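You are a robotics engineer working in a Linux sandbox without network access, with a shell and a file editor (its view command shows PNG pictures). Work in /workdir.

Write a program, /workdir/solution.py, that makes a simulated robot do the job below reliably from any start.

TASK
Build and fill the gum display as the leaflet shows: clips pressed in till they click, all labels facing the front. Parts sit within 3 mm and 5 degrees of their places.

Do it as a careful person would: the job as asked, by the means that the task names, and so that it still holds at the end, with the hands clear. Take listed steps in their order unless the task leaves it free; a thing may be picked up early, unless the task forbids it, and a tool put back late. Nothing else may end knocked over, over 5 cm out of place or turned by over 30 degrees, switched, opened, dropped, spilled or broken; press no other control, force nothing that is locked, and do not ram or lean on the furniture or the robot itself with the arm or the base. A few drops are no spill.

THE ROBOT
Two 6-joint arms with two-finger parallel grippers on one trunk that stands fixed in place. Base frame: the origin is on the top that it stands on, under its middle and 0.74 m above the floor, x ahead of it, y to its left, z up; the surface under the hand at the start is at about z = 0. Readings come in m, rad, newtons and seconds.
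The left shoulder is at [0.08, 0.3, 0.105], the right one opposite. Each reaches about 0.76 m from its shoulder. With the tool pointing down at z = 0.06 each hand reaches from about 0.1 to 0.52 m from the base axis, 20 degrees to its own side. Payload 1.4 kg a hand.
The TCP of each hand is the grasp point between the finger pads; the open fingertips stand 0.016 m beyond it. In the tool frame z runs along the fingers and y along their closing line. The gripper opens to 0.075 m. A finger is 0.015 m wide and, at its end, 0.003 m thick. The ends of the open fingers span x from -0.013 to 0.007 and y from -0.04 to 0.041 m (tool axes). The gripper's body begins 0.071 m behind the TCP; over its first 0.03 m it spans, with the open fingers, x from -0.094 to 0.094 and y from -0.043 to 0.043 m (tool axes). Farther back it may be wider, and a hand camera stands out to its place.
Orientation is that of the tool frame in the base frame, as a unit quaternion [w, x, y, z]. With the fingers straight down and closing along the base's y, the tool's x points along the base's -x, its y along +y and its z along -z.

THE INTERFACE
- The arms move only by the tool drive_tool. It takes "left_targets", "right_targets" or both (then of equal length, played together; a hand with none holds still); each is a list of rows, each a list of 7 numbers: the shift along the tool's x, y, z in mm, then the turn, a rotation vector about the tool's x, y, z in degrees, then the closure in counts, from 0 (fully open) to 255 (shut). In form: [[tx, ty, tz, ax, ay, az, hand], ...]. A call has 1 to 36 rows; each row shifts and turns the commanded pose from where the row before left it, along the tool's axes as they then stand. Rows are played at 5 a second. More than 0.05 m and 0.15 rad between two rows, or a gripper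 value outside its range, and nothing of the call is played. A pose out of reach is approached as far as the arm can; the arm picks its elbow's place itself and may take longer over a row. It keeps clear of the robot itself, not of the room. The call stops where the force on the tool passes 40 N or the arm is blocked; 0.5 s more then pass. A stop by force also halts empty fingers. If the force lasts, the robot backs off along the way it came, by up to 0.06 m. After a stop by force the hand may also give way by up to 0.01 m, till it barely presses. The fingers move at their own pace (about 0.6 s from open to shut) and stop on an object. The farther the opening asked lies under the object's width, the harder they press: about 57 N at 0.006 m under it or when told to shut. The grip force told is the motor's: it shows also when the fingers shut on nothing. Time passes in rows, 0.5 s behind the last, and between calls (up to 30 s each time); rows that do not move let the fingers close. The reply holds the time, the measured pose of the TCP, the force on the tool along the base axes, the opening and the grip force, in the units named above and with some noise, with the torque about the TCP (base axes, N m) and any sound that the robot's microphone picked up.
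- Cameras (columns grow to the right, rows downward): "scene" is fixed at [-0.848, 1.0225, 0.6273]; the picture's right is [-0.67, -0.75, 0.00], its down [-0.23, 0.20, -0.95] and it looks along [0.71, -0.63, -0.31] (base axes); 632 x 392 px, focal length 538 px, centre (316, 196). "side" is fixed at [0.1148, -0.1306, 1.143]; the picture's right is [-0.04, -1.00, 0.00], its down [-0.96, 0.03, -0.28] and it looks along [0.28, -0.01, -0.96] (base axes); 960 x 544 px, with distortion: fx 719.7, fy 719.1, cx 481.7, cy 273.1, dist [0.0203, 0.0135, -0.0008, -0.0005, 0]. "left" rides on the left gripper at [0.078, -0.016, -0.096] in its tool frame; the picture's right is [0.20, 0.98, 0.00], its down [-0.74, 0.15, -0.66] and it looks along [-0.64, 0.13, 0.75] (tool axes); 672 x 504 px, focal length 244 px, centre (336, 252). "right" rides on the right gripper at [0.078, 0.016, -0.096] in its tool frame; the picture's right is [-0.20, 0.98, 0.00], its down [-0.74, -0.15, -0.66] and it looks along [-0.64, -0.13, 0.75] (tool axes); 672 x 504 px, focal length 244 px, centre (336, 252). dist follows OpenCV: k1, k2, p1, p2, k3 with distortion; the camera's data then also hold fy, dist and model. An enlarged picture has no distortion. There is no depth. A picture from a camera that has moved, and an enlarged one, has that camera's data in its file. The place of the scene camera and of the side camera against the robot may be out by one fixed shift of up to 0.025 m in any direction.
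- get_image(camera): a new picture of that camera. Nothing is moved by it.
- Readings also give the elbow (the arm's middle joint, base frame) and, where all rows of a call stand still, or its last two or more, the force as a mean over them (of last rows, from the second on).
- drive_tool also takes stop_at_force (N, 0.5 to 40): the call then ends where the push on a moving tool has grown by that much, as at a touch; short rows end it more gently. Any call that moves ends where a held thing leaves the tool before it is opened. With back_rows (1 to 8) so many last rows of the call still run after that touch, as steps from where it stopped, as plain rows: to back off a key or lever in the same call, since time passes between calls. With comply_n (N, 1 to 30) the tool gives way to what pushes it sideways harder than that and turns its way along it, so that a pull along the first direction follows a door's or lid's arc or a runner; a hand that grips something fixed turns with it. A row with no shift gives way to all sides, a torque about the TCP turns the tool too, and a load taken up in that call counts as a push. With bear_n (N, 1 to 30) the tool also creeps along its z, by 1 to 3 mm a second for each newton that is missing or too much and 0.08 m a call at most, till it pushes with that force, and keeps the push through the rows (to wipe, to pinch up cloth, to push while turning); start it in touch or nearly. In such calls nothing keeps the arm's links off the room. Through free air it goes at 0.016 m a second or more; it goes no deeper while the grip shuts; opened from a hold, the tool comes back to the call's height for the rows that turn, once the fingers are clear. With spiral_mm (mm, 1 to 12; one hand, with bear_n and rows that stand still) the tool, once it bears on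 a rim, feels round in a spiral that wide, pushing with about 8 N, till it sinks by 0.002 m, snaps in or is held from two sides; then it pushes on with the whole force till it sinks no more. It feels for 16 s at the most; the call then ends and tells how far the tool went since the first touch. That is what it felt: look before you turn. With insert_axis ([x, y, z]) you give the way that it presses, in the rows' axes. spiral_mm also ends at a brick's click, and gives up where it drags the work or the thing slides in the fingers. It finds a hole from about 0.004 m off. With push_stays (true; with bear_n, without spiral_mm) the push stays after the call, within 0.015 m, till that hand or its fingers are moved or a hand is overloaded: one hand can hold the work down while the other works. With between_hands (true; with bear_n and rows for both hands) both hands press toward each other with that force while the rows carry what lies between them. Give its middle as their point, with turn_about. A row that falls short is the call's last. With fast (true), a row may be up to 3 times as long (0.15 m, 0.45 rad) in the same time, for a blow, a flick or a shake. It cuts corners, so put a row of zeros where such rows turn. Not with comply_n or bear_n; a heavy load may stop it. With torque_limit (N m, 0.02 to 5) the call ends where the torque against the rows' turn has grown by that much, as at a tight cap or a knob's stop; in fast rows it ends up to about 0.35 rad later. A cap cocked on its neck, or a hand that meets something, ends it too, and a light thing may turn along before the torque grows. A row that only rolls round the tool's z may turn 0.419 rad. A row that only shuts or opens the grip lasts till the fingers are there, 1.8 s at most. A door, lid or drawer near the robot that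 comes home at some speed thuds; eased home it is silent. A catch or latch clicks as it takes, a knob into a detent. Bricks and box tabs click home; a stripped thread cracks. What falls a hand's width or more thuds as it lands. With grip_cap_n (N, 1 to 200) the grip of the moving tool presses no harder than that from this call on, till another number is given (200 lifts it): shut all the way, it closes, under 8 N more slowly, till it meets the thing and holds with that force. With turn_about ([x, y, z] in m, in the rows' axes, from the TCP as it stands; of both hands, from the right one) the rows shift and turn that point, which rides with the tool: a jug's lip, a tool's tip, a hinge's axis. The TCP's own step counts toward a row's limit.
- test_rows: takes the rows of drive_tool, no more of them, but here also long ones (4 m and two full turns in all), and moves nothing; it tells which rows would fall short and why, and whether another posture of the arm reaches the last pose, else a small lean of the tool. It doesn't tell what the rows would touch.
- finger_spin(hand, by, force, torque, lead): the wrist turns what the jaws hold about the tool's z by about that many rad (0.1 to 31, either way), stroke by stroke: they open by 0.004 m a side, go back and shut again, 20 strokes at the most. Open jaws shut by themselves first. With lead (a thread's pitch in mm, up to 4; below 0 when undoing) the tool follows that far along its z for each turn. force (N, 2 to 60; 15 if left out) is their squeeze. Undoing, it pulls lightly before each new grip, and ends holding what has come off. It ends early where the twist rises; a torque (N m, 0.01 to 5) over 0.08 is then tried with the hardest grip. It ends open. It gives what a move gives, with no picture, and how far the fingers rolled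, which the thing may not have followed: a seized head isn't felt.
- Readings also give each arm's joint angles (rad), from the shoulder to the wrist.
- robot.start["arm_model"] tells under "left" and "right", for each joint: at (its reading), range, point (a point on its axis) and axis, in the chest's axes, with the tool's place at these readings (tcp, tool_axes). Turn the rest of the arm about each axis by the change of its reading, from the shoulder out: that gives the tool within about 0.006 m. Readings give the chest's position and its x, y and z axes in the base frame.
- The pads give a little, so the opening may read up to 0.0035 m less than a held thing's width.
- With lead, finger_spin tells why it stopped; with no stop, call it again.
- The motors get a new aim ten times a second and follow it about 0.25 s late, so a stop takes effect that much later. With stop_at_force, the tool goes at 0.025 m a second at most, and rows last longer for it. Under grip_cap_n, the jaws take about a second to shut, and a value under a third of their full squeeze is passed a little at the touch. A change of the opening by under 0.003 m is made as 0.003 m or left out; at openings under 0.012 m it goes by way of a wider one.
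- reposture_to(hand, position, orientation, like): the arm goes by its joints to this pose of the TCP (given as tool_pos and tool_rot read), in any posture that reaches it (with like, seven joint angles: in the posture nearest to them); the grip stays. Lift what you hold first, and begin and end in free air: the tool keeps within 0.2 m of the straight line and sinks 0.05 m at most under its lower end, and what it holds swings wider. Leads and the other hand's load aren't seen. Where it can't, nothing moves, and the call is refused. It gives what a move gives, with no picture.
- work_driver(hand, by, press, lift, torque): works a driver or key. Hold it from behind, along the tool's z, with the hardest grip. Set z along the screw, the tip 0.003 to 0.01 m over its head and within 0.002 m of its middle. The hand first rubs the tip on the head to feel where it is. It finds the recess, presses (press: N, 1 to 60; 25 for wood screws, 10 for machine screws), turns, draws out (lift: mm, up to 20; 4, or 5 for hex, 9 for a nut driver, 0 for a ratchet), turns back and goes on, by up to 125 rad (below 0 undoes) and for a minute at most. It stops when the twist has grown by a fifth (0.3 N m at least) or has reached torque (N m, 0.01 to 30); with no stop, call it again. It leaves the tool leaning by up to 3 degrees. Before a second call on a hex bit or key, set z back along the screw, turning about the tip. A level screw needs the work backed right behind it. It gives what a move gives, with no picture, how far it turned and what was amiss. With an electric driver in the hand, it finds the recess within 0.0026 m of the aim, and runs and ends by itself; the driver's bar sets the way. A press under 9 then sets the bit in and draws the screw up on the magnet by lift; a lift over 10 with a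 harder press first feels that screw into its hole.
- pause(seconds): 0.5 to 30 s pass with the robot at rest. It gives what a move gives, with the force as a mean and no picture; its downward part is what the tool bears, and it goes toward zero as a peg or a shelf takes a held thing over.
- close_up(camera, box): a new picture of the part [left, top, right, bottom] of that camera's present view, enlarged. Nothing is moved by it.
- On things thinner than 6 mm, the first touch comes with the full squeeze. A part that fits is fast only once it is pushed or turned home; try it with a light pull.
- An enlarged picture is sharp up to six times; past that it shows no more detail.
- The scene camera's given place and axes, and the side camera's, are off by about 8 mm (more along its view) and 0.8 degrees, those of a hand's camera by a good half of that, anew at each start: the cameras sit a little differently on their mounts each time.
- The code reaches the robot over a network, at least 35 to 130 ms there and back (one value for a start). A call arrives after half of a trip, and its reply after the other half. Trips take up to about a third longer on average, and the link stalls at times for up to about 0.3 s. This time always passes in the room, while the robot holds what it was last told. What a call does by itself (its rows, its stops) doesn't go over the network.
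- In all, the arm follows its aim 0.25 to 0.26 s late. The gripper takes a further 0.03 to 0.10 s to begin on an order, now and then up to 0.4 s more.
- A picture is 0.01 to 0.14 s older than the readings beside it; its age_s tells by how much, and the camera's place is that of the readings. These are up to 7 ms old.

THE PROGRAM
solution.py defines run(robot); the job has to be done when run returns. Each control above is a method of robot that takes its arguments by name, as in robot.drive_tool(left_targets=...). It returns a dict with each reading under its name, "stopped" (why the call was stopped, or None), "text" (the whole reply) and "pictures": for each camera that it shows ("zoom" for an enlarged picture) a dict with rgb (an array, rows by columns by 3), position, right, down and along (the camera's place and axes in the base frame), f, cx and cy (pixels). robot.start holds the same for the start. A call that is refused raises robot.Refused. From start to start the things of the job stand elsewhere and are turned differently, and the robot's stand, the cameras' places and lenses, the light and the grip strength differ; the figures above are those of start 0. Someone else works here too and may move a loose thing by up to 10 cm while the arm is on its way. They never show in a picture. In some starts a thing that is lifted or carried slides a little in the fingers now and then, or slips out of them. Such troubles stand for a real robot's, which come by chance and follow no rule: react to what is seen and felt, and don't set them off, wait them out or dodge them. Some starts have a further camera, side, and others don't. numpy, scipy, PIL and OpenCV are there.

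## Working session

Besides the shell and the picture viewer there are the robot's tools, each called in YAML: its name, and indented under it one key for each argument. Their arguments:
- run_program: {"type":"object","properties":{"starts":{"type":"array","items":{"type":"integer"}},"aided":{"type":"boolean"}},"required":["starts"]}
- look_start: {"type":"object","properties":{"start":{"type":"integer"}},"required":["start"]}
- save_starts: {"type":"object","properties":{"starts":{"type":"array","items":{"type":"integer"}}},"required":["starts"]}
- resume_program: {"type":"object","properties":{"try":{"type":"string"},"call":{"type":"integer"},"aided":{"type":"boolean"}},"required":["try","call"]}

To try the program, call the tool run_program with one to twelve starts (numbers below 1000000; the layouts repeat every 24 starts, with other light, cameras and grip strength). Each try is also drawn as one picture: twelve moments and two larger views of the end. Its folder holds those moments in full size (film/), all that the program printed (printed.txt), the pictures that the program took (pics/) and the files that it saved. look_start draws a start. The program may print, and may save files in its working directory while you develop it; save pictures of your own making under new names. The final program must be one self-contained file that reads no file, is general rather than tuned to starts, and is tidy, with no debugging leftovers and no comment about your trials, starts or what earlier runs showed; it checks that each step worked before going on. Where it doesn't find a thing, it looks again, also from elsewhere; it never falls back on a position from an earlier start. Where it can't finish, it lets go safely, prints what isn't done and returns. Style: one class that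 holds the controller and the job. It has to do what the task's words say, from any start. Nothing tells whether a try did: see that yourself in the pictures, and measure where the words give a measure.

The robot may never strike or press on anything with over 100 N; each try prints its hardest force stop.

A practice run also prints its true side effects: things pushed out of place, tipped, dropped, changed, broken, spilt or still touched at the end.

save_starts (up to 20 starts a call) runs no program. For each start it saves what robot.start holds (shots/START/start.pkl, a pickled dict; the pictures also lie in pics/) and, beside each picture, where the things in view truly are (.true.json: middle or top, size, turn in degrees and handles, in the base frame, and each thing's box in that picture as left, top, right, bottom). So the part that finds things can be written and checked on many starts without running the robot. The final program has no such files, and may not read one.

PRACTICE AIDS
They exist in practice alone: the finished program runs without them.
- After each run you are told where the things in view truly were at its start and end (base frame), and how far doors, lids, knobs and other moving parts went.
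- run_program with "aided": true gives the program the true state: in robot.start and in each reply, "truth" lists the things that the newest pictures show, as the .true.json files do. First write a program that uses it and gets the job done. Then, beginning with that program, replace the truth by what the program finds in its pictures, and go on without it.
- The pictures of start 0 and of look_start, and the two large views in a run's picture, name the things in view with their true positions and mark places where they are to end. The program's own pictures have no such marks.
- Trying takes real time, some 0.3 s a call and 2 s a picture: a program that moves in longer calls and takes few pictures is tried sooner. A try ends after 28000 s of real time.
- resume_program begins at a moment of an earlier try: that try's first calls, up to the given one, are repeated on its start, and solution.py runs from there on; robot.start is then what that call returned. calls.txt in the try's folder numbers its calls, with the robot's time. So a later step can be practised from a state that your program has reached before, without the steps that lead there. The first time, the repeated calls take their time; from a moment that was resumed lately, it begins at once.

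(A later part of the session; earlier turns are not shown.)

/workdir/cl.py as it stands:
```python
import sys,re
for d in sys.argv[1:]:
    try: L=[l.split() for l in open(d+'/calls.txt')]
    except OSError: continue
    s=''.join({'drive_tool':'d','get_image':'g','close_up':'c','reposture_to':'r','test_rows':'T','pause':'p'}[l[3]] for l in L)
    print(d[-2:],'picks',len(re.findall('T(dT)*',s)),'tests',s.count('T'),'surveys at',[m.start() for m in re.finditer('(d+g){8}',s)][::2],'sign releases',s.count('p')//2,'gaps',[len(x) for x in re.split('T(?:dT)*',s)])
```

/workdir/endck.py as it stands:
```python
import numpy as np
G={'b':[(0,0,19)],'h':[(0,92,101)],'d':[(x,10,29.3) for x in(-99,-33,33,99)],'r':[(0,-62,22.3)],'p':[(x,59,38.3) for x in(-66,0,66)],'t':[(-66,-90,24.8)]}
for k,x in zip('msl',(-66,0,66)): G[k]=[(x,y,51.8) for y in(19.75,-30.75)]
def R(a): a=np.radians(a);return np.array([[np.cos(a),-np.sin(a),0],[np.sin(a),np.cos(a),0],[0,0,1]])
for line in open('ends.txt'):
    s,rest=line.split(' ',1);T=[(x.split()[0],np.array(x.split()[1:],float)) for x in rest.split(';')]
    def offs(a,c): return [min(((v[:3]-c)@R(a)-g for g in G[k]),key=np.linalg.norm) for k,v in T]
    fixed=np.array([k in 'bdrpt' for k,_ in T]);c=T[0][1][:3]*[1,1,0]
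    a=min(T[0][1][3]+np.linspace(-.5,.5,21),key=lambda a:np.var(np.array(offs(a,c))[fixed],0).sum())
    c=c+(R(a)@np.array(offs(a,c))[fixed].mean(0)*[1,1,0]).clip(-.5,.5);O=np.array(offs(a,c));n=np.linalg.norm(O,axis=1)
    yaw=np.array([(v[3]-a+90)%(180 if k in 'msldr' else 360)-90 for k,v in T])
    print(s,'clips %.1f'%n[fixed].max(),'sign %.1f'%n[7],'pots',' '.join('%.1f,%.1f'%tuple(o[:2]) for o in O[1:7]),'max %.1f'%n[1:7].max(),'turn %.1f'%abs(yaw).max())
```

View /workdir/v/a.jpg

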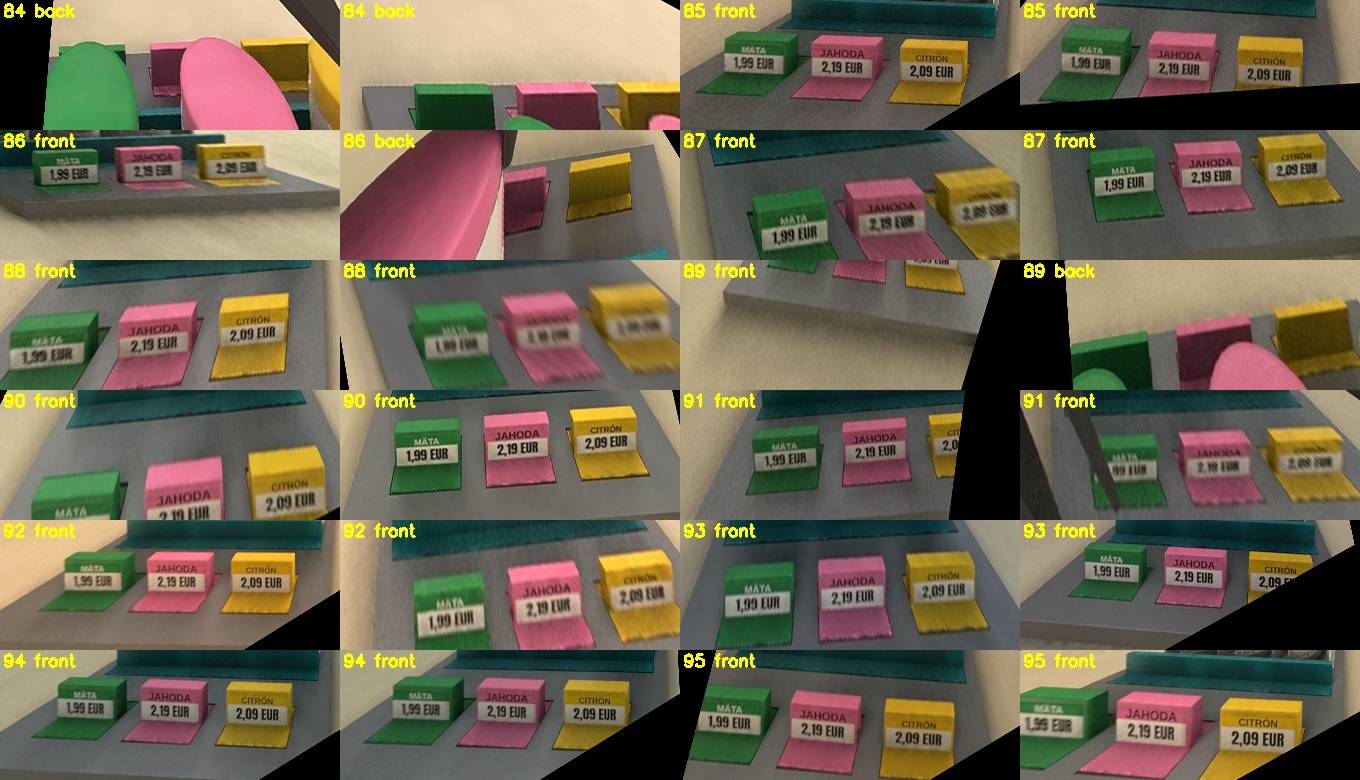

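run_program:
  starts: [96,97,98,99,100,101,102,103,104,105,106,107]

```text
start 96: the program ran to its end; ended at 1572 s after 1242 calls; force stops 0; side effects: none; picture: runs/037_start96/film.png
truly, at the start (base frame, m): display base middle [0.434, -0.169, 0.019], turned -76.0 degrees; mint gum pot middle [0.428, -0.362, 0.038], turned -100.0 degrees; mint gum pot middle [0.33, -0.359, 0.038], turned 28.0 degrees; strawberry gum pot middle [0.18, -0.268, 0.038], turned -176.0 degrees; strawberry gum pot middle [0.64, -0.39, 0.038], turned 76.0 degrees; lemon gum pot middle [0.516, -0.637, 0.038], turned -28.0 degrees; lemon gum pot middle [0.493, -0.428, 0.038], turned -91.0 degrees; header sign middle [0.428, -0.541, 0.089], turned -173.0 degrees; lane divider middle [0.381, -0.003, 0.02], turned -83.0 degrees; lane divider middle [0.293, 0.087, 0.02], turned -83.0 degrees; lane divider middle [0.254, 0.359, 0.005], turned 113.0 degrees; lane divider middle [0.471, 0.106, 0.005], turned -139.0 degrees; front rail middle [0.409, 0.254, 0.013], turned 18.0 degrees; pusher middle [0.153, -0.065, 0.012], turned -103.0 degrees; mint price ticket middle [0.419, -0.467, 0.004], turned -167.0 degrees; pusher middle [0.232, 0.023, 0.012], turned 86.0 degrees
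truly, at the end (base frame, m): display base middle [0.434, -0.169, 0.019], turned -76.0 degrees; mint gum pot middle [0.437, -0.099, 0.052], turned -76.0 degrees; mint gum pot middle [0.388, -0.112, 0.052], turned -75.0 degrees; strawberry gum pot middle [0.403, -0.176, 0.052], turned 105.0 degrees; strawberry gum pot middle [0.453, -0.165, 0.052], turned 104.0 degrees; lemon gum pot middle [0.422, -0.24, 0.052], turned -76.0 degrees; lemon gum pot middle [0.47, -0.228, 0.052], turned -76.0 degrees; header sign middle [0.523, -0.146, 0.101], turned -76.0 degrees; lane divider middle [0.419, -0.07, 0.029], turned -76.0 degrees; lane divider middle [0.435, -0.134, 0.029], turned -76.0 degrees; lane divider middle [0.452, -0.198, 0.029], turned 105.0 degrees; lane divider middle [0.468, -0.262, 0.029], turned -75.0 degrees; front rail middle [0.374, -0.184, 0.022], turned 104.0 degrees; pusher middle [0.491, -0.154, 0.038], turned -76.0 degrees; mint price ticket middle [0.33, -0.127, 0.025], turned -75.0 degrees; pusher middle [0.508, -0.218, 0.038], turned -75.0 degrees
The display is built and filled.

start 97: the program ran to its end; ended at 1494 s after 1102 calls; force stops 1, the hardest at 40 N; side effects: none; picture: runs/037_start97/film.png
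truly, at the start (base frame, m): display base middle [0.353, -0.088, 0.019], turned -73.0 degrees; mint gum pot middle [0.478, -0.622, 0.038], turned 120.0 degrees; mint gum pot middle [0.188, -0.253, 0.038], turned -163.0 degrees; strawberry gum pot middle [0.129, -0.398, 0.038], turned -147.0 degrees; strawberry gum pot middle [0.415, -0.316, 0.038], turned 36.0 degrees; lemon gum pot middle [0.331, -0.331, 0.038], turned 177.0 degrees; lemon gum pot middle [0.301, -0.582, 0.038], turned -146.0 degrees; header sign middle [0.443, -0.518, 0.089], turned -166.0 degrees; lane divider middle [0.156, -0.172, 0.005], turned 122.0 degrees; lane divider middle [0.253, 0.096, 0.005], turned 105.0 degrees; lane divider middle [0.119, -0.016, 0.005], turned -151.0 degrees; lane divider middle [0.342, 0.382, 0.005], turned 164.0 degrees; front rail middle [0.232, 0.214, 0.005], turned -143.0 degrees; pusher middle [0.448, 0.286, 0.012], turned 95.0 degrees; mint price ticket middle [0.208, -0.347, 0.004], turned -116.0 degrees; pusher middle [0.446, 0.113, 0.012], turned -162.0 degrees
truly, at the end (base frame, m): display base middle [0.353, -0.088, 0.019], turned -73.0 degrees; mint gum pot middle [0.305, -0.033, 0.052], turned 107.0 degrees; mint gum pot middle [0.352, -0.018, 0.052], turned -73.0 degrees; strawberry gum pot middle [0.324, -0.098, 0.052], turned 107.0 degrees; strawberry gum pot middle [0.372, -0.081, 0.052], turned 106.0 degrees; lemon gum pot middle [0.343, -0.16, 0.052], turned 107.0 degrees; lemon gum pot middle [0.39, -0.145, 0.052], turned -74.0 degrees; header sign middle [0.441, -0.061, 0.101], turned -73.0 degrees; lane divider middle [0.353, -0.053, 0.029], turned 107.0 degrees; lane divider middle [0.372, -0.116, 0.029], turned 107.0 degrees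; lane divider middle [0.333, 0.01, 0.029], turned 107.0 degrees; lane divider middle [0.391, -0.179, 0.029], turned 107.0 degrees; front rail middle [0.293, -0.106, 0.022], turned 107.0 degrees; pusher middle [0.428, -0.134, 0.038], turned -73.0 degrees; mint price ticket middle [0.247, -0.051, 0.025], turned -73.0 degrees; pusher middle [0.39, -0.007, 0.038], turned -74.0 degrees
The mint ticket needs another go: the fingers did not get the mint ticket.
The mint ticket needs another go: the right arm was stopped: stopped in row 1 (right hand): the force on the tool passed its limit at 40 N (the readings are from after the stop); the commanded pose is now the measured one.
The display is built and filled.

start 98: the program ran to its end; ended at 1783 s after 1346 calls; force stops 0; side effects: none; picture: runs/037_start98/film.png
truly, at the start (base frame, m): display base middle [0.415, 0.197, 0.019], turned 2.0 degrees; mint gum pot middle [0.401, -0.014, 0.038], turned -54.0 degrees; mint gum pot middle [0.163, 0.283, 0.038], turned 153.0 degrees; strawberry gum pot middle [0.207, 0.062, 0.038], turned 5.0 degrees; strawberry gum pot middle [0.277, -0.027, 0.038], turned -127.0 degrees; lemon gum pot middle [0.484, -0.019, 0.038], turned -96.0 degrees; lemon gum pot middle [0.269, -0.278, 0.038], turned -33.0 degrees; header sign middle [0.296, -0.181, 0.089], turned 165.0 degrees; lane divider middle [0.465, 0.397, 0.005], turned -133.0 degrees; lane divider middle [0.33, 0.464, 0.005], turned 55.0 degrees; lane divider middle [0.694, 0.428, 0.005], turned -25.0 degrees; lane divider middle [0.314, 0.582, 0.005], turned -109.0 degrees; front rail middle [0.455, 0.702, 0.005], turned -82.0 degrees; pusher middle [0.638, 0.62, 0.012], turned -26.0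 degrees; mint price ticket middle [0.136, 0.003, 0.004], turned -80.0 degrees; pusher middle [0.455, 0.557, 0.012], turned 80.0 degrees
truly, at the end (base frame, m): display base middle [0.415, 0.197, 0.019], turned 2.0 degrees; mint gum pot middle [0.348, 0.215, 0.052], turned 2.0 degrees; mint gum pot middle [0.351, 0.164, 0.052], turned 2.0 degrees; strawberry gum pot middle [0.417, 0.167, 0.052], turned 2.0 degrees; strawberry gum pot middle [0.415, 0.217, 0.052], turned -178.0 degrees; lemon gum pot middle [0.48, 0.219, 0.052], turned 3.0 degrees; lemon gum pot middle [0.482, 0.169, 0.052], turned 2.0 degrees; header sign middle [0.412, 0.289, 0.101], turned 2.0 degrees; lane divider middle [0.448, 0.209, 0.029], turned -178.0 degrees; lane divider middle [0.316, 0.203, 0.029], turned 3.0 degrees; lane divider middle [0.514, 0.211, 0.029], turned -178.0 degrees; lane divider middle [0.382, 0.206, 0.029], turned 2.0 degrees; front rail middle [0.418, 0.135, 0.022], turned -178.0 degrees; pusher middle [0.479, 0.259, 0.038], turned 3.0 degrees; mint price ticket middle [0.353, 0.105, 0.025], turned 3.0 degrees; pusher middle [0.347, 0.253, 0.038], turned 3.0 degrees
The divider needs another go: the left arm was stopped: stopped in row 1 (left hand): the held thing left the tool; the commanded pose is now the measured one.
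The pusher needs another go: the pusher is not where it should be.
The lemon pot needs another go: the left arm was stopped: stopped in row 3 (left hand): the held thing left the tool; the commanded pose is now the measured one.
The display is built and filled.

start 99: the program ran to its end; ended at 1748 s after 1313 calls; force stops 0; side effects: none; picture: runs/037_start99/film.png
truly, at the start (base frame, m): display base middle [0.41, -0.138, 0.019], turned -100.0 degrees; mint gum pot middle [0.404, -0.408, 0.038], turned 83.0 degrees; mint gum pot middle [0.312, -0.443, 0.038], turned -135.0 degrees; strawberry gum pot middle [0.14, -0.416, 0.038], turned -144.0 degrees; strawberry gum pot middle [0.495, -0.454, 0.038], turned 49.0 degrees; lemon gum pot middle [0.154, -0.6, 0.038], turned -68.0 degrees; lemon gum pot middle [0.037, -0.487, 0.038], turned 0.0 degrees; header sign middle [0.285, -0.539, 0.089], turned 172.0 degrees; lane divider middle [0.163, -0.074, 0.005], turned 108.0 degrees; lane divider middle [0.36, 0.38, 0.005], turned -79.0 degrees; lane divider middle [0.288, 0.305, 0.005], turned -97.0 degrees; lane divider middle [0.275, 0.195, 0.005], turned -176.0 degrees; front rail middle [0.44, 0.2, 0.005], turned 83.0 degrees; pusher middle [0.431, 0.039, 0.012], turned 123.0 degrees; mint price ticket middle [0.392, -0.629, 0.004], turned 36.0 degrees; pusher middle [0.25, 0.046, 0.012], turned -39.0 degrees
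truly, at the end (base frame, m): display base middle [0.41, -0.138, 0.019], turned -100.0 degrees; mint gum pot middle [0.441, -0.076, 0.052], turned 80.0 degrees; mint gum pot middle [0.392, -0.066, 0.052], turned -100.0 degrees; strawberry gum pot middle [0.381, -0.133, 0.052], turned 80.0 degrees; strawberry gum pot middle [0.43, -0.141, 0.052], turned 80.0 degrees; lemon gum pot middle [0.419, -0.206, 0.052], turned -99.0 degrees; lemon gum pot middle [0.369, -0.198, 0.052], turned 80.0 degrees; header sign middle [0.501, -0.154, 0.101], turned -100.0 degrees; lane divider middle [0.426, -0.107, 0.029], turned 80.0 degrees; lane divider middle [0.403, -0.237, 0.029], turned 80.0 degrees; lane divider middle [0.415, -0.172, 0.029], turned 80.0 degrees; lane divider middle [0.437, -0.042, 0.029], turned 80.0 degrees; front rail middle [0.349, -0.127, 0.022], turned 80.0 degrees; pusher middle [0.457, -0.213, 0.038], turned -100.0 degrees; mint price ticket middle [0.333, -0.057, 0.025], turned -100.0 degrees; pusher middle [0.48, -0.083, 0.038], turned -100.0 degrees
The display is built and filled.

start 100: the program ran to its end; ended at 1709 s after 1340 calls; force stops 0; side effects: none; picture: runs/037_start100/film.png
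truly, at the start (base frame, m): display base middle [0.303, 0.258, 0.019], turned -6.0 degrees; mint gum pot middle [0.299, 0.07, 0.038], turned -122.0 degrees; mint gum pot middle [0.286, -0.28, 0.038], turned -122.0 degrees; strawberry gum pot middle [0.388, 0.022, 0.038], turned -12.0 degrees; strawberry gum pot middle [0.5, 0.123, 0.038], turned -86.0 degrees; lemon gum pot middle [0.447, -0.057, 0.038], turned 155.0 degrees; lemon gum pot middle [0.529, -0.122, 0.038], turned 52.0 degrees; header sign middle [0.328, -0.2, 0.089], turned 173.0 degrees; lane divider middle [0.516, 0.304, 0.005], turned -153.0 degrees; lane divider middle [0.356, 0.456, 0.005], turned -36.0 degrees; lane divider middle [0.221, 0.464, 0.005], turned 143.0 degrees; lane divider middle [0.342, 0.565, 0.005], turned -89.0 degrees; front rail middle [0.502, 0.696, 0.005], turned -2.0 degrees; pusher middle [0.615, 0.423, 0.012], turned 102.0 degrees; mint price ticket middle [0.132, -0.16, 0.004], turned -94.0 degrees; pusher middle [0.477, 0.522, 0.012], turned 124.0 degrees
truly, at the end (base frame, m): display base middle [0.303, 0.258, 0.019], turned -6.0 degrees; mint gum pot middle [0.238, 0.285, 0.052], turned 173.0 degrees; mint gum pot middle [0.234, 0.234, 0.052], turned -7.0 degrees; strawberry gum pot middle [0.305, 0.278, 0.052], turned -7.0 degrees; strawberry gum pot middle [0.3, 0.228, 0.052], turned -6.0 degrees; lemon gum pot middle [0.371, 0.269, 0.052], turned 174.0 degrees; lemon gum pot middle [0.365, 0.219, 0.052], turned -7.0 degrees; header sign middle [0.313, 0.349, 0.101], turned -7.0 degrees; lane divider middle [0.271, 0.271, 0.029], turned -6.0 degrees; lane divider middle [0.402, 0.257, 0.029], turned -6.0 degrees; lane divider middle [0.205, 0.279,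 0.029], turned -6.0 degrees; lane divider middle [0.337, 0.264, 0.029], turned 174.0 degrees; front rail middle [0.296, 0.196, 0.022], turned -6.0 degrees; pusher middle [0.375, 0.309, 0.038], turned -6.0 degrees; mint price ticket middle [0.227, 0.176, 0.025], turned -6.0 degrees; pusher middle [0.244, 0.324, 0.038], turned -6.0 degrees
The rail needs another go: the fingers did not get the rail.
The display is built and filled.

start 101: the program ran to its end; ended at 1416 s after 1121 calls; force stops 0; side effects: none; picture: runs/037_start101/film.png
truly, at the start (base frame, m): display base middle [0.364, -0.213, 0.019], turned 2.0 degrees; mint gum pot middle [0.325, -0.485, 0.038], turned 125.0 degrees; mint gum pot middle [0.198, -0.288, 0.038], turned 167.0 degrees; strawberry gum pot middle [0.278, -0.398, 0.038], turned -164.0 degrees; strawberry gum pot middle [0.206, -0.678, 0.038], turned -51.0 degrees; lemon gum pot middle [0.169, -0.49, 0.038], turned -167.0 degrees; lemon gum pot middle [0.48, -0.376, 0.038], turned -90.0 degrees; header sign middle [0.357, -0.633, 0.089], turned -179.0 degrees; lane divider middle [0.449, 0.303, 0.005], turned -90.0 degrees; lane divider middle [0.159, -0.193, 0.005], turned -50.0 degrees; lane divider middle [0.486, 0.13, 0.005], turned 3.0 degrees; lane divider middle [0.232, -0.016, 0.005], turned -6.0 degrees; front rail middle [0.273, 0.188, 0.013], turned -1.0 degrees; pusher middle [0.135, -0.092, 0.012], turned -13.0 degrees; mint price ticket middle [0.201, -0.417, 0.004], turned -78.0 degrees; pusher middle [0.414, -0.029, 0.012], turned -98.0 degrees
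truly, at the end (base frame, m): display base middle [0.364, -0.213, 0.019], turned 2.0 degrees; mint gum pot middle [0.297, -0.194, 0.052], turned -178.0 degrees; mint gum pot middle [0.299, -0.245, 0.052], turned -179.0 degrees; strawberry gum pot middle [0.364, -0.193, 0.052], turned 2.0 degrees; strawberry gum pot middle [0.365, -0.243, 0.052], turned 1.0 degrees; lemon gum pot middle [0.429, -0.191, 0.052], turned 2.0 degrees; lemon gum pot middle [0.431, -0.241, 0.052], turned -178.0 degrees; header sign middle [0.36, -0.12, 0.101], turned 2.0 degrees; lane divider middle [0.265, -0.206, 0.029], turned -178.0 degrees; lane divider middle [0.463, -0.199, 0.029], turned -178.0 degrees; lane divider middle [0.397, -0.201, 0.029], turned -178.0 degrees; lane divider middle [0.331, -0.204, 0.029], turned -178.0 degrees; front rail middle [0.366, -0.274, 0.022], turned -178.0 degrees; pusher middle [0.296, -0.156, 0.038], turned 2.0 degrees; mint price ticket middle [0.301, -0.305, 0.025], turned 2.0 degrees; pusher middle [0.428, -0.151, 0.038], turned 2.0 degrees
The rail needs another go: the rail has slipped.
The display is built and filled.

start 102: the program ran to its end; ended at 1998 s after 1446 calls; force stops 0; side effects: none; picture: runs/037_start102/film.png
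truly, at the start (base frame, m): display base middle [0.408, -0.232, 0.019], turned -87.0 degrees; mint gum pot middle [0.293, -0.602, 0.038], turned 76.0 degrees; mint gum pot middle [0.324, -0.45, 0.038], turned 35.0 degrees; strawberry gum pot middle [0.324, -0.744, 0.038], turned 4.0 degrees; strawberry gum pot middle [0.196, -0.547, 0.038], turned 128.0 degrees; lemon gum pot middle [0.442, -0.451, 0.038], turned -89.0 degrees; lemon gum pot middle [0.537, -0.714, 0.038], turned 90.0 degrees; header sign middle [0.39, -0.667, 0.089], turned -174.0 degrees; lane divider middle [0.222, -0.327, 0.005], turned 128.0 degrees; lane divider middle [0.382, 0.203, 0.005], turned 96.0 degrees; lane divider middle [0.221, -0.195, 0.005], turned -155.0 degrees; lane divider middle [0.366, 0.019, 0.005], turned -84.0 degrees; front rail middle [0.11, 0.029, 0.005], turned -66.0 degrees; pusher middle [0.502, 0.063, 0.012], turned 173.0 degrees; mint price ticket middle [0.233, -0.434, 0.004], turned 101.0 degrees; pusher middle [0.379, -0.037, 0.012], turned 108.0 degrees
truly, at the end (base frame, m): display base middle [0.408, -0.232, 0.019], turned -87.0 degrees; mint gum pot middle [0.374, -0.168, 0.052], turned 94.0 degrees; mint gum pot middle [0.424, -0.166, 0.052], turned 93.0 degrees; strawberry gum pot middle [0.378, -0.233, 0.052], turned 93.0 degrees; strawberry gum pot middle [0.427, -0.231, 0.052], turned -87.0 degrees; lemon gum pot middle [0.431, -0.296, 0.052], turned -86.0 degrees; lemon gum pot middle [0.381, -0.301, 0.052], turned -88.0 degrees; header sign middle [0.499, -0.227, 0.101], turned -87.0 degrees; lane divider middle [0.419, -0.264, 0.029], turned 93.0 degrees; lane divider middle [0.423, -0.33, 0.029], turned -87.0 degrees; lane divider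 middle [0.412, -0.133, 0.029], turned 93.0 degrees; lane divider middle [0.416, -0.198, 0.029], turned 93.0 degrees; front rail middle [0.346, -0.235, 0.022], turned 93.0 degrees; pusher middle [0.47, -0.295, 0.038], turned -88.0 degrees; mint price ticket middle [0.314, -0.171, 0.025], turned -88.0 degrees; pusher middle [0.466, -0.229, 0.038], turned -87.0 degrees
The divider needs another go: the divider has slipped.
The divider needs another go: the divider is not where it was.
The lemon pot needs another go: row 2 steps farther than a row can; nothing moved.
The display is built and filled.

start 103: the program ran to its end; ended at 1460 s after 1100 calls; force stops 0; side effects: none; picture: runs/037_start103/film.png
truly, at the start (base frame, m): display base middle [0.402, -0.284, 0.019], turned -88.0 degrees; mint gum pot middle [0.27, -0.609, 0.038], turned -130.0 degrees; mint gum pot middle [0.302, -0.48, 0.038], turned 106.0 degrees; strawberry gum pot middle [0.463, -0.741, 0.038], turned 4.0 degrees; strawberry gum pot middle [0.438, -0.509, 0.038], turned -173.0 degrees; lemon gum pot middle [0.239, -0.407, 0.038], turned 114.0 degrees; lemon gum pot middle [0.098, -0.551, 0.038], turned -97.0 degrees; header sign middle [0.394, -0.657, 0.089], turned -177.0 degrees; lane divider middle [0.326, -0.046, 0.005], turned -18.0 degrees; lane divider middle [0.117, -0.029, 0.005], turned -147.0 degrees; lane divider middle [0.147, -0.258, 0.005], turned -169.0 degrees; lane divider middle [0.384, 0.071, 0.005], turned -92.0 degrees; front rail middle [0.422, 0.171, 0.005], turned -4.0 degrees; pusher middle [0.481, -0.04, 0.012], turned -71.0 degrees; mint price ticket middle [0.369, -0.556, 0.004], turned -106.0 degrees; pusher middle [0.127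, 0.079, 0.012], turned 73.0 degrees
truly, at the end (base frame, m): display base middle [0.402, -0.284, 0.019], turned -88.0 degrees; mint gum pot middle [0.37, -0.218, 0.052], turned -88.0 degrees; mint gum pot middle [0.42, -0.217, 0.052], turned 92.0 degrees; strawberry gum pot middle [0.372, -0.285, 0.052], turned 91.0 degrees; strawberry gum pot middle [0.421, -0.284, 0.052], turned -89.0 degrees; lemon gum pot middle [0.375, -0.351, 0.052], turned 92.0 degrees; lemon gum pot middle [0.424, -0.349, 0.052], turned -88.0 degrees; header sign middle [0.494, -0.28, 0.101], turned -88.0 degrees; lane divider middle [0.413, -0.316, 0.029], turned 92.0 degrees; lane divider middle [0.411, -0.25, 0.029], turned 92.0 degrees; lane divider middle [0.415, -0.382, 0.029], turned 92.0 degrees; lane divider middle [0.409, -0.184, 0.029], turned 92.0 degrees; front rail middle [0.34, -0.285, 0.022], turned -88.0 degrees; pusher middle [0.463, -0.348, 0.038], turned -88.0 degrees; mint price ticket middle [0.31, -0.22, 0.025], turned -88.0 degrees; pusher middle [0.461, -0.282, 0.038], turned -89.0 degrees
The display is built and filled.

start 104: the program ran to its end; ended at 1381 s after 1026 calls; force stops 0; side effects: none; picture: runs/037_start104/film.png
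truly, at the start (base frame, m): display base middle [0.439, -0.235, 0.019], turned -76.0 degrees; mint gum pot middle [0.597, -0.404, 0.038], turned 146.0 degrees; mint gum pot middle [0.18, -0.329, 0.038], turned 44.0 degrees; strawberry gum pot middle [0.275, -0.306, 0.038], turned 125.0 degrees; strawberry gum pot middle [0.382, -0.426, 0.038], turned 114.0 degrees; lemon gum pot middle [0.478, -0.517, 0.038], turned 157.0 degrees; lemon gum pot middle [0.401, -0.532, 0.038], turned -49.0 degrees; header sign middle [0.48, -0.609, 0.089], turned -167.0 degrees; lane divider middle [0.321, 0.303, 0.005], turned 34.0 degrees; lane divider middle [0.164, -0.085, 0.005], turned -154.0 degrees; lane divider middle [0.355, 0.061, 0.005], turned 148.0 degrees; lane divider middle [0.154, -0.221, 0.005], turned 35.0 degrees; front rail middle [0.316, 0.165, 0.005], turned 11.0 degrees; pusher middle [0.414, -0.066, 0.012], turned -9.0 degrees; mint price ticket middle [0.404, -0.732, 0.004], turned 78.0 degrees; pusher middle [0.249, 0.034, 0.012], turned 137.0 degrees
truly, at the end (base frame, m): display base middle [0.439, -0.235, 0.019], turned -76.0 degrees; mint gum pot middle [0.442, -0.165, 0.052], turned 105.0 degrees; mint gum pot middle [0.393, -0.178, 0.052], turned 105.0 degrees; strawberry gum pot middle [0.41, -0.242, 0.052], turned 104.0 degrees; strawberry gum pot middle [0.458, -0.23, 0.052], turned 105.0 degrees; lemon gum pot middle [0.426, -0.307, 0.052], turned -76.0 degrees; lemon gum pot middle [0.475, -0.294, 0.052], turned -75.0 degrees; header sign middle [0.528, -0.211, 0.101], turned -76.0 degrees; lane divider middle [0.457, -0.264, 0.029], turned 105.0 degrees; lane divider middle [0.424, -0.136, 0.029], turned -76.0 degrees; lane divider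 middle [0.441, -0.2, 0.029], turned 104.0 degrees; lane divider middle [0.474, -0.328, 0.029], turned 105.0 degrees; front rail middle [0.379, -0.25, 0.022], turned -76.0 degrees; pusher middle [0.513, -0.284, 0.038], turned -75.0 degrees; mint price ticket middle [0.336, -0.193, 0.025], turned -76.0 degrees; pusher middle [0.48, -0.156, 0.038], turned -76.0 degrees
The display is built and filled.

start 105: the program ran to its end; ended at 1592 s after 1249 calls; force stops 0; side effects: none; picture: runs/037_start105/film.png
truly, at the start (base frame, m): display base middle [0.271, -0.227, 0.019], turned -9.0 degrees; mint gum pot middle [0.217, -0.714, 0.038], turned -25.0 degrees; mint gum pot middle [0.134, -0.404, 0.038], turned -118.0 degrees; strawberry gum pot middle [0.26, -0.417, 0.038], turned -2.0 degrees; strawberry gum pot middle [0.362, -0.448, 0.038], turned 99.0 degrees; lemon gum pot middle [0.321, -0.725, 0.038], turned 163.0 degrees; lemon gum pot middle [0.04, -0.511, 0.038], turned 63.0 degrees; header sign middle [0.293, -0.627, 0.089], turned 178.0 degrees; lane divider middle [0.449, -0.209, 0.005], turned 176.0 degrees; lane divider middle [0.384, -0.001, 0.005], turned -113.0 degrees; lane divider middle [0.185, 0.04, 0.005], turned 65.0 degrees; lane divider middle [0.39, 0.301, 0.005], turned 119.0 degrees; front rail middle [0.275, 0.153, 0.005], turned 171.0 degrees; pusher middle [0.076, -0.137, 0.012], turned 20.0 degrees; mint price ticket middle [0.443, -0.363, 0.004], turned 54.0 degrees; pusher middle [0.454, -0.084, 0.012], turned -69.0 degrees
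truly, at the end (base frame, m): display base middle [0.271, -0.227, 0.019], turned -9.0 degrees; mint gum pot middle [0.201, -0.246, 0.052], turned 170.0 degrees; mint gum pot middle [0.209, -0.197, 0.052], turned -10.0 degrees; strawberry gum pot middle [0.266, -0.257, 0.052], turned -11.0 degrees; strawberry gum pot middle [0.275, -0.207, 0.052], turned 171.0 degrees; lemon gum pot middle [0.331, -0.268, 0.052], turned -9.0 degrees; lemon gum pot middle [0.339, -0.219, 0.052], turned 171.0 degrees; header sign middle [0.286, -0.137, 0.101], turned -9.0 degrees; lane divider middle [0.37, -0.234, 0.029], turned 170.0 degrees; lane divider middle [0.305, -0.223, 0.029], turned 170.0 degrees; lane divider middle [0.175, -0.201, 0.029], turned 171.0 degrees; lane divider middle [0.24, -0.212, 0.029], turned 170.0 degrees; front rail middle [0.261, -0.288, 0.022], turned -9.0 degrees; pusher middle [0.216, -0.158, 0.038], turned -10.0 degrees; mint price ticket middle [0.191, -0.305, 0.025], turned -9.0 degrees; pusher middle [0.281, -0.169, 0.038], turned -10.0 degrees
The lemon pot needs another go: the right arm was stopped: stopped in row 6 (right hand): the held thing left the tool; the commanded pose is now the measured one.
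The display is built and filled.

start 106: the program ran to its end; ended at 1648 s after 1245 calls; force stops 0; side effects: none; picture: runs/037_start106/film.png
truly, at the start (base frame, m): display base middle [0.328, -0.134, 0.019], turned 5.0 degrees; mint gum pot middle [0.442, -0.316, 0.038], turned 3.0 degrees; mint gum pot middle [0.354, -0.3, 0.038], turned -27.0 degrees; strawberry gum pot middle [0.156, -0.296, 0.038], turned 162.0 degrees; strawberry gum pot middle [0.52, -0.341, 0.038], turned -57.0 degrees; lemon gum pot middle [0.257, -0.488, 0.038], turned -58.0 degrees; lemon gum pot middle [0.565, -0.556, 0.038], turned 79.0 degrees; header sign middle [0.408, -0.55, 0.089], turned -175.0 degrees; lane divider middle [0.318, 0.046, 0.005], turned 50.0 degrees; lane divider middle [0.508, 0.222, 0.005], turned 73.0 degrees; lane divider middle [0.284, 0.171, 0.02], turned -82.0 degrees; lane divider middle [0.192, 0.065, 0.005], turned 157.0 degrees; front rail middle [0.269, 0.322, 0.005], turned 25.0 degrees; pusher middle [0.487, 0.112, 0.012], turned -152.0 degrees; mint price ticket middle [0.507, -0.42, 0.004], turned -57.0 degrees; pusher middle [0.494, -0.136, 0.012], turned -101.0 degrees
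truly, at the end (base frame, m): display base middle [0.328, -0.134, 0.019], turned 5.0 degrees; mint gum pot middle [0.265, -0.17, 0.052], turned 3.0 degrees; mint gum pot middle [0.26, -0.119, 0.052], turned 5.0 degrees; strawberry gum pot middle [0.33, -0.164, 0.052], turned -176.0 degrees; strawberry gum pot middle [0.326, -0.114, 0.052], turned 5.0 degrees; lemon gum pot middle [0.397, -0.158, 0.052], turned -175.0 degrees; lemon gum pot middle [0.393, -0.108, 0.052], turned -175.0 degrees; header sign middle [0.32, -0.042, 0.101], turned 5.0 degrees; lane divider middle [0.361, -0.121, 0.029], turned -175.0 degrees; lane divider middle [0.426, -0.116, 0.029], turned -175.0 degrees; lane divider middle [0.229, -0.132, 0.029], turned 5.0 degrees; lane divider middle [0.295, -0.126, 0.029], turned -175.0 degrees; front rail middle [0.333, -0.195, 0.022], turned 5.0 degrees; pusher middle [0.324, -0.075, 0.038], turned 5.0 degrees; mint price ticket middle [0.27, -0.229, 0.025], turned 5.0 degrees; pusher middle [0.389, -0.069, 0.038], turned 4.0 degrees
The pusher needs another go: the pusher has slipped.
The lemon pot needs another go: the right arm was stopped: stopped in row 4 (right hand): the held thing left the tool; the commanded pose is now the measured one.
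The display is built and filled.

start 107: the program ran to its end; ended at 1646 s after 1284 calls; force stops 0; side effects: none; picture: runs/037_start107/film.png
truly, at the start (base frame, m): display base middle [0.38, -0.093, 0.019], turned -76.0 degrees; mint gum pot middle [0.535, -0.576, 0.038], turned -39.0 degrees; mint gum pot middle [0.42, -0.288, 0.038], turned -134.0 degrees; strawberry gum pot middle [0.31, -0.423, 0.038], turned -81.0 degrees; strawberry gum pot middle [0.123, -0.206, 0.038], turned 19.0 degrees; lemon gum pot middle [0.391, -0.43, 0.038], turned -73.0 degrees; lemon gum pot middle [0.3, -0.337, 0.038], turned -44.0 degrees; header sign middle [0.451, -0.508, 0.089], turned -166.0 degrees; lane divider middle [0.12, 0.171, 0.005], turned 135.0 degrees; lane divider middle [0.421, 0.096, 0.005], turned -88.0 degrees; lane divider middle [0.185, -0.043, 0.005], turned -179.0 degrees; lane divider middle [0.332, 0.267, 0.005], turned -82.0 degrees; front rail middle [0.235, 0.365, 0.005], turned -131.0 degrees; pusher middle [0.501, 0.232, 0.012], turned 2.0 degrees; mint price ticket middle [0.53, -0.317, 0.004], turned 18.0 degrees; pusher middle [0.105, 0.053, 0.012], turned 171.0 degrees
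truly, at the end (base frame, m): display base middle [0.38, -0.093, 0.019], turned -76.0 degrees; mint gum pot middle [0.334, -0.037, 0.052], turned -76.0 degrees; mint gum pot middle [0.383, -0.024, 0.052], turned -76.0 degrees; strawberry gum pot middle [0.399, -0.088, 0.052], turned -76.0 degrees; strawberry gum pot middle [0.35, -0.1, 0.052], turned -75.0 degrees; lemon gum pot middle [0.367, -0.165, 0.052], turned -76.0 degrees; lemon gum pot middle [0.415, -0.153, 0.052], turned -76.0 degrees; header sign middle [0.469, -0.071, 0.101], turned -76.0 degrees; lane divider middle [0.397, -0.123, 0.029], turned 104.0 degrees; lane divider middle [0.414, -0.187, 0.029], turned 104.0 degrees; lane divider middle [0.365, 0.005, 0.029], turned -76.0 degrees; lane divider middle [0.381, -0.059, 0.029], turned 104.0 degrees; front rail middle [0.32, -0.108, 0.022], turned 104.0 degrees; pusher middle [0.437, -0.079, 0.038], turned -76.0 degrees; mint price ticket middle [0.276, -0.051, 0.025], turned -76.0 degrees; pusher middle [0.453, -0.143, 0.038], turned -76.0 degrees
The pusher needs another go: the pusher is not where it should be.
The mint pot needs another go: the mint pot does not go into its place.
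The display is built and filled.
```

```bash
cd /workdir && cp ends.txt old/ends_036.txt && cat > ends.txt <<'E'
96 b 434 -169 19 -76;m 437 -99 52 -76;m 388 -112 52 -75;s 403 -176 52 105;s 453 -165 52 104;l 422 -240 52 -76;l 470 -228 52 -76;h 523 -146 101 -76;d 419 -70 29 -76;d 435 -134 29 -76;d 452 -198 29 105;d 468 -262 29 -75;r 374 -184 22 104;p 491 -154 38 -76;t 330 -127 25 -75;p 508 -218 38 -75
97 b 353 -88 19 -73;m 305 -33 52 107;m 352 -18 52 -73;s 324 -98 52 107;s 372 -81 52 106;l 343 -160 52 107;l 390 -145 52 -74;h 441 -61 101 -73;d 353 -53 29 107;d 372 -116 29 107;d 333 10 29 107;d 391 -179 29 107;r 293 -106 22 107;p 428 -134 38 -73;t 247 -51 25 -73;p 390 -7 38 -74
98 b 415 197 19 2;m 348 215 52 2;m 351 164 52 2;s 417 167 52 2;s 415 217 52 -178;l 480 219 52 3;l 482 169 52 2;h 412 289 101 2;d 448 209 29 -178;d 316 203 29 3;d 514 211 29 -178;d 382 206 29 2;r 418 135 22 -178;p 479 259 38 3;t 353 105 25 3;p 347 253 38 3
99 b 410 -138 19 -100;m 441 -76 52 80;m 392 -66 52 -100;s 381 -133 52 80;s 430 -141 52 80;l 419 -206 52 -99;l 369 -198 52 80;h 501 -154 101 -100;d 426 -107 29 80;d 403 -237 29 80;d 415 -172 29 80;d 437 -42 29 80;r 349 -127 22 80;p 457 -213 38 -100;t 333 -57 25 -100;p 480 -83 38 -100
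100 b 303 258 19 -6;m 238 285 52 173;m 234 234 52 -7;s 305 278 52 -7;s 300 228 52 -6;l 371 269 52 174;l 365 219 52 -7;h 313 349 101 -7;d 271 271 29 -6;d 402 257 29 -6;d 205 279 29 -6;d 337 264 29 174;r 296 196 22 -6;p 375 309 38 -6;t 227 176 25 -6;p 244 324 38 -6
101 b 364 -213 19 2;m 297 -194 52 -178;m 299 -245 52 -179;s 364 -193 52 2;s 365 -243 52 1;l 429 -191 52 2;l 431 -241 52 -178;h 360 -120 101 2;d 265 -206 29 -178;d 463 -199 29 -178;d 397 -201 29 -178;d 331 -204 29 -178;r 366 -274 22 -178;p 296 -156 38 2;t 301 -305 25 2;p 428 -151 38 2
102 b 408 -232 19 -87;m 374 -168 52 94;m 424 -166 52 93;s 378 -233 52 93;s 427 -231 52 -87;l 431 -296 52 -86;l 381 -301 52 -88;h 499 -227 101 -87;d 419 -264 29 93;d 423 -330 29 -87;d 412 -133 29 93;d 416 -198 29 93;r 346 -235 22 93;p 470 -295 38 -88;t 314 -171 25 -88;p 466 -229 38 -87
103 b 402 -284 19 -88;m 370 -218 52 -88;m 420 -217 52 92;s 372 -285 52 91;s 421 -284 52 -89;l 375 -351 52 92;l 424 -349 52 -88;h 494 -280 101 -88;d 413 -316 29 92;d 411 -250 29 92;d 415 -382 29 92;d 409 -184 29 92;r 340 -285 22 -88;p 463 -348 38 -88;t 310 -220 25 -88;p 461 -282 38 -89
104 b 439 -235 19 -76;m 442 -165 52 105;m 393 -178 52 105;s 410 -242 52 104;s 458 -230 52 105;l 426 -307 52 -76;l 475 -294 52 -75;h 528 -211 101 -76;d 457 -264 29 105;d 424 -136 29 -76;d 441 -200 29 104;d 474 -328 29 105;r 379 -250 22 -76;p 513 -284 38 -75;t 336 -193 25 -76;p 480 -156 38 -76
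105 b 271 -227 19 -9;m 201 -246 52 170;m 209 -197 52 -10;s 266 -257 52 -11;s 275 -207 52 171;l 331 -268 52 -9;l 339 -219 52 171;h 286 -137 101 -9;d 370 -234 29 170;d 305 -223 29 170;d 175 -201 29 171;d 240 -212 29 170;r 261 -288 22 -9;p 216 -158 38 -10;t 191 -305 25 -9;p 281 -169 38 -10
106 b 328 -134 19 5;m 265 -170 52 3;m 260 -119 52 5;s 330 -164 52 -176;s 326 -114 52 5;l 397 -158 52 -175;l 393 -108 52 -175;h 320 -42 101 5;d 361 -121 29 -175;d 426 -116 29 -175;d 229 -132 29 5;d 295 -126 29 -175;r 333 -195 22 5;p 324 -75 38 5;t 270 -229 25 5;p 389 -69 38 4
107 b 380 -93 19 -76;m 334 -37 52 -76;m 383 -24 52 -76;s 399 -88 52 -76;s 350 -100 52 -75;l 367 -165 52 -76;l 415 -153 52 -76;h 469 -71 101 -76;d 397 -123 29 104;d 414 -187 29 104;d 365 5 29 -76;d 381 -59 29 104;r 320 -108 22 104;p 437 -79 38 -76;t 276 -51 25 -76;p 453 -143 38 -76
E
python endck.py; python cl.py runs/037_* | cut -c1-75; python endpic.py runs/037_*
md5sum solution.py runs/03[67]_*/solution.py | cut -c1-32 | sort | uniq -c
grep -H "another go" runs/03[67]_*/printed.txt | sed 's/.*start\([0-9]*\).printed.txt:/\1 /; s/; the commanded.*//' | cut -c1-170
```

```text
96 clips 0.6 sign 0.3 pots -0.7,0.6 -0.2,0.4 -0.5,-1.0 1.3,-0.4 0.2,1.5 0.5,0.4 max 1.5 turn 0.6
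97 clips 0.7 sign 0.5 pots -0.2,1.2 -0.8,0.0 1.5,0.4 -0.7,0.7 0.4,0.4 -0.2,-0.8 max 1.6 turn 1.0
98 clips 0.6 sign 0.4 pots -0.6,0.8 0.3,0.2 0.4,0.5 0.5,0.1 -0.5,-0.6 -0.6,-0.1 max 1.0 turn 0.7
99 clips 0.6 sign 0.3 pots -0.2,-0.2 -1.5,0.3 0.4,1.1 -0.2,0.2 -0.3,0.6 0.5,0.5 max 1.6 turn 1.0
100 clips 0.6 sign 0.3 pots -1.4,-0.0 0.3,-0.7 -0.0,0.5 0.6,0.8 0.5,-1.0 0.2,-0.9 max 1.4 turn 0.6
101 clips 0.7 sign 1.0 pots -0.4,1.2 -0.3,0.6 0.6,-0.2 -0.2,0.3 -0.4,-0.6 -0.2,-0.1 max 1.2 turn 1.1
102 clips 0.6 sign 0.4 pots 0.4,0.7 1.1,0.2 -0.5,1.2 0.1,-0.3 -0.8,0.2 1.5,0.5 max 1.6 turn 1.1
103 clips 0.5 sign 0.9 pots -0.4,0.6 0.0,0.2 0.6,0.7 1.0,-0.8 0.7,1.8 0.1,0.4 max 2.0 turn 0.7
104 clips 0.5 sign 0.8 pots -0.7,0.2 -0.4,0.0 -0.1,0.5 0.2,-0.5 0.8,-0.2 0.4,0.0 max 0.8 turn 0.6
105 clips 0.5 sign 0.6 pots 0.0,0.6 -0.2,-0.2 -0.0,0.5 0.6,0.8 -0.1,0.4 -0.3,-0.5 max 1.0 turn 1.5
106 clips 0.7 sign 0.9 pots -0.1,-0.3 -1.0,0.4 -0.9,0.4 -0.8,0.0 0.4,0.9 0.5,0.6 max 1.1 turn 1.7
107 clips 0.7 sign 0.2 pots 0.3,0.2 -0.4,0.4 -0.4,0.3 -0.7,0.3 0.4,0.9 0.5,-0.1 max 1.0 turn 0.8
00 picks 26 tests 26 surveys at [6] sign releases 1 gaps [70, 41, 29, 68, 4
01 picks 22 tests 22 surveys at [6] sign releases 1 gaps [70, 46, 47, 49, 6
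02 picks 29 tests 29 surveys at [6, 211, 269] sign releases 2 gaps [70, 52,
03 picks 23 tests 23 surveys at [6] sign releases 1 gaps [70, 48, 46, 60, 5
04 picks 21 tests 21 surveys at [6] sign releases 1 gaps [70, 60, 55, 46, 4
05 picks 27 tests 29 surveys at [6, 1021] sign releases 1 gaps [70, 49, 51,
06 picks 25 tests 26 surveys at [6, 889] sign releases 1 gaps [68, 32, 68, 
07 picks 22 tests 22 surveys at [6] sign releases 1 gaps [68, 65, 47, 48, 6
96 picks 23 tests 23 surveys at [6] sign releases 1 gaps [68, 32, 35, 55, 5
97 picks 21 tests 21 surveys at [6] sign releases 1 gaps [70, 47, 51, 45, 4
98 picks 27 tests 27 surveys at [6, 244, 1046] sign releases 1 gaps [70, 64
99 picks 21 tests 21 surveys at [6] sign releases 1 gaps [70, 48, 67, 50, 5
     25 d2766d32108fce0758a6a6db06e53efe
85 The pusher needs another go: the pusher is not where it should be.
85 The strawberry ticket needs another go: the right arm was stopped: row 4 (row 4: the arm would meet the robot's body; short by 0.007 m and 0.017 rad).
85 The strawberry ticket needs another go: the strawberry ticket is not where it should be.
85 The strawberry ticket needs another go: the right arm was stopped: row 5 (row 5: the arm would meet the robot's body; short by 0.022 m and 0.052 rad).
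88 The divider needs another go: the left arm was stopped: stopped in row 1 (left hand): the held thing left the tool
88 The strawberry pot needs another go: the strawberry pot is not where it should be.
88 The strawberry pot needs another go: the right arm was stopped: stopped in row 1 (right hand): the held thing left the tool
93 The divider needs another go: the left arm was stopped: stopped in row 4 (left hand): the held thing left the tool
95 The pusher needs another go: the pusher is not where it should be.
95 The rail needs another go: the left arm was stopped: stopped in row 3 (left hand): the held thing left the tool
100 The rail needs another go: the fingers did not get the rail.
101 The rail needs another go: the rail has slipped.
102 The divider needs another go: the divider has slipped.
102 The divider needs another go: the divider is not where it was.
102 The lemon pot needs another go: row 2 steps farther than a row can; nothing moved.
105 The lemon pot needs another go: the right arm was stopped: stopped in row 6 (right hand): the held thing left the tool
106 The pusher needs another go: the pusher has slipped.
106 The lemon pot needs another go: the right arm was stopped: stopped in row 4 (right hand): the held thing left the tool
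107 The pusher needs another go: the pusher is not where it should be.
107 The mint pot needs another go: the mint pot does not go into its place.
97 The mint ticket needs another go: the fingers did not get the mint ticket.
97 The mint ticket needs another go: the right arm was stopped: stopped in row 1 (right hand): the force on the tool passed its limit at 40 N (the readings are from after
98 The divider needs another go: the left arm was stopped: stopped in row 1 (left hand): the held thing left the tool
98 The pusher needs another go: the pusher is not where it should be.
98 The lemon pot needs another go: the left arm was stopped: stopped in row 3 (left hand): the held thing left the tool
```

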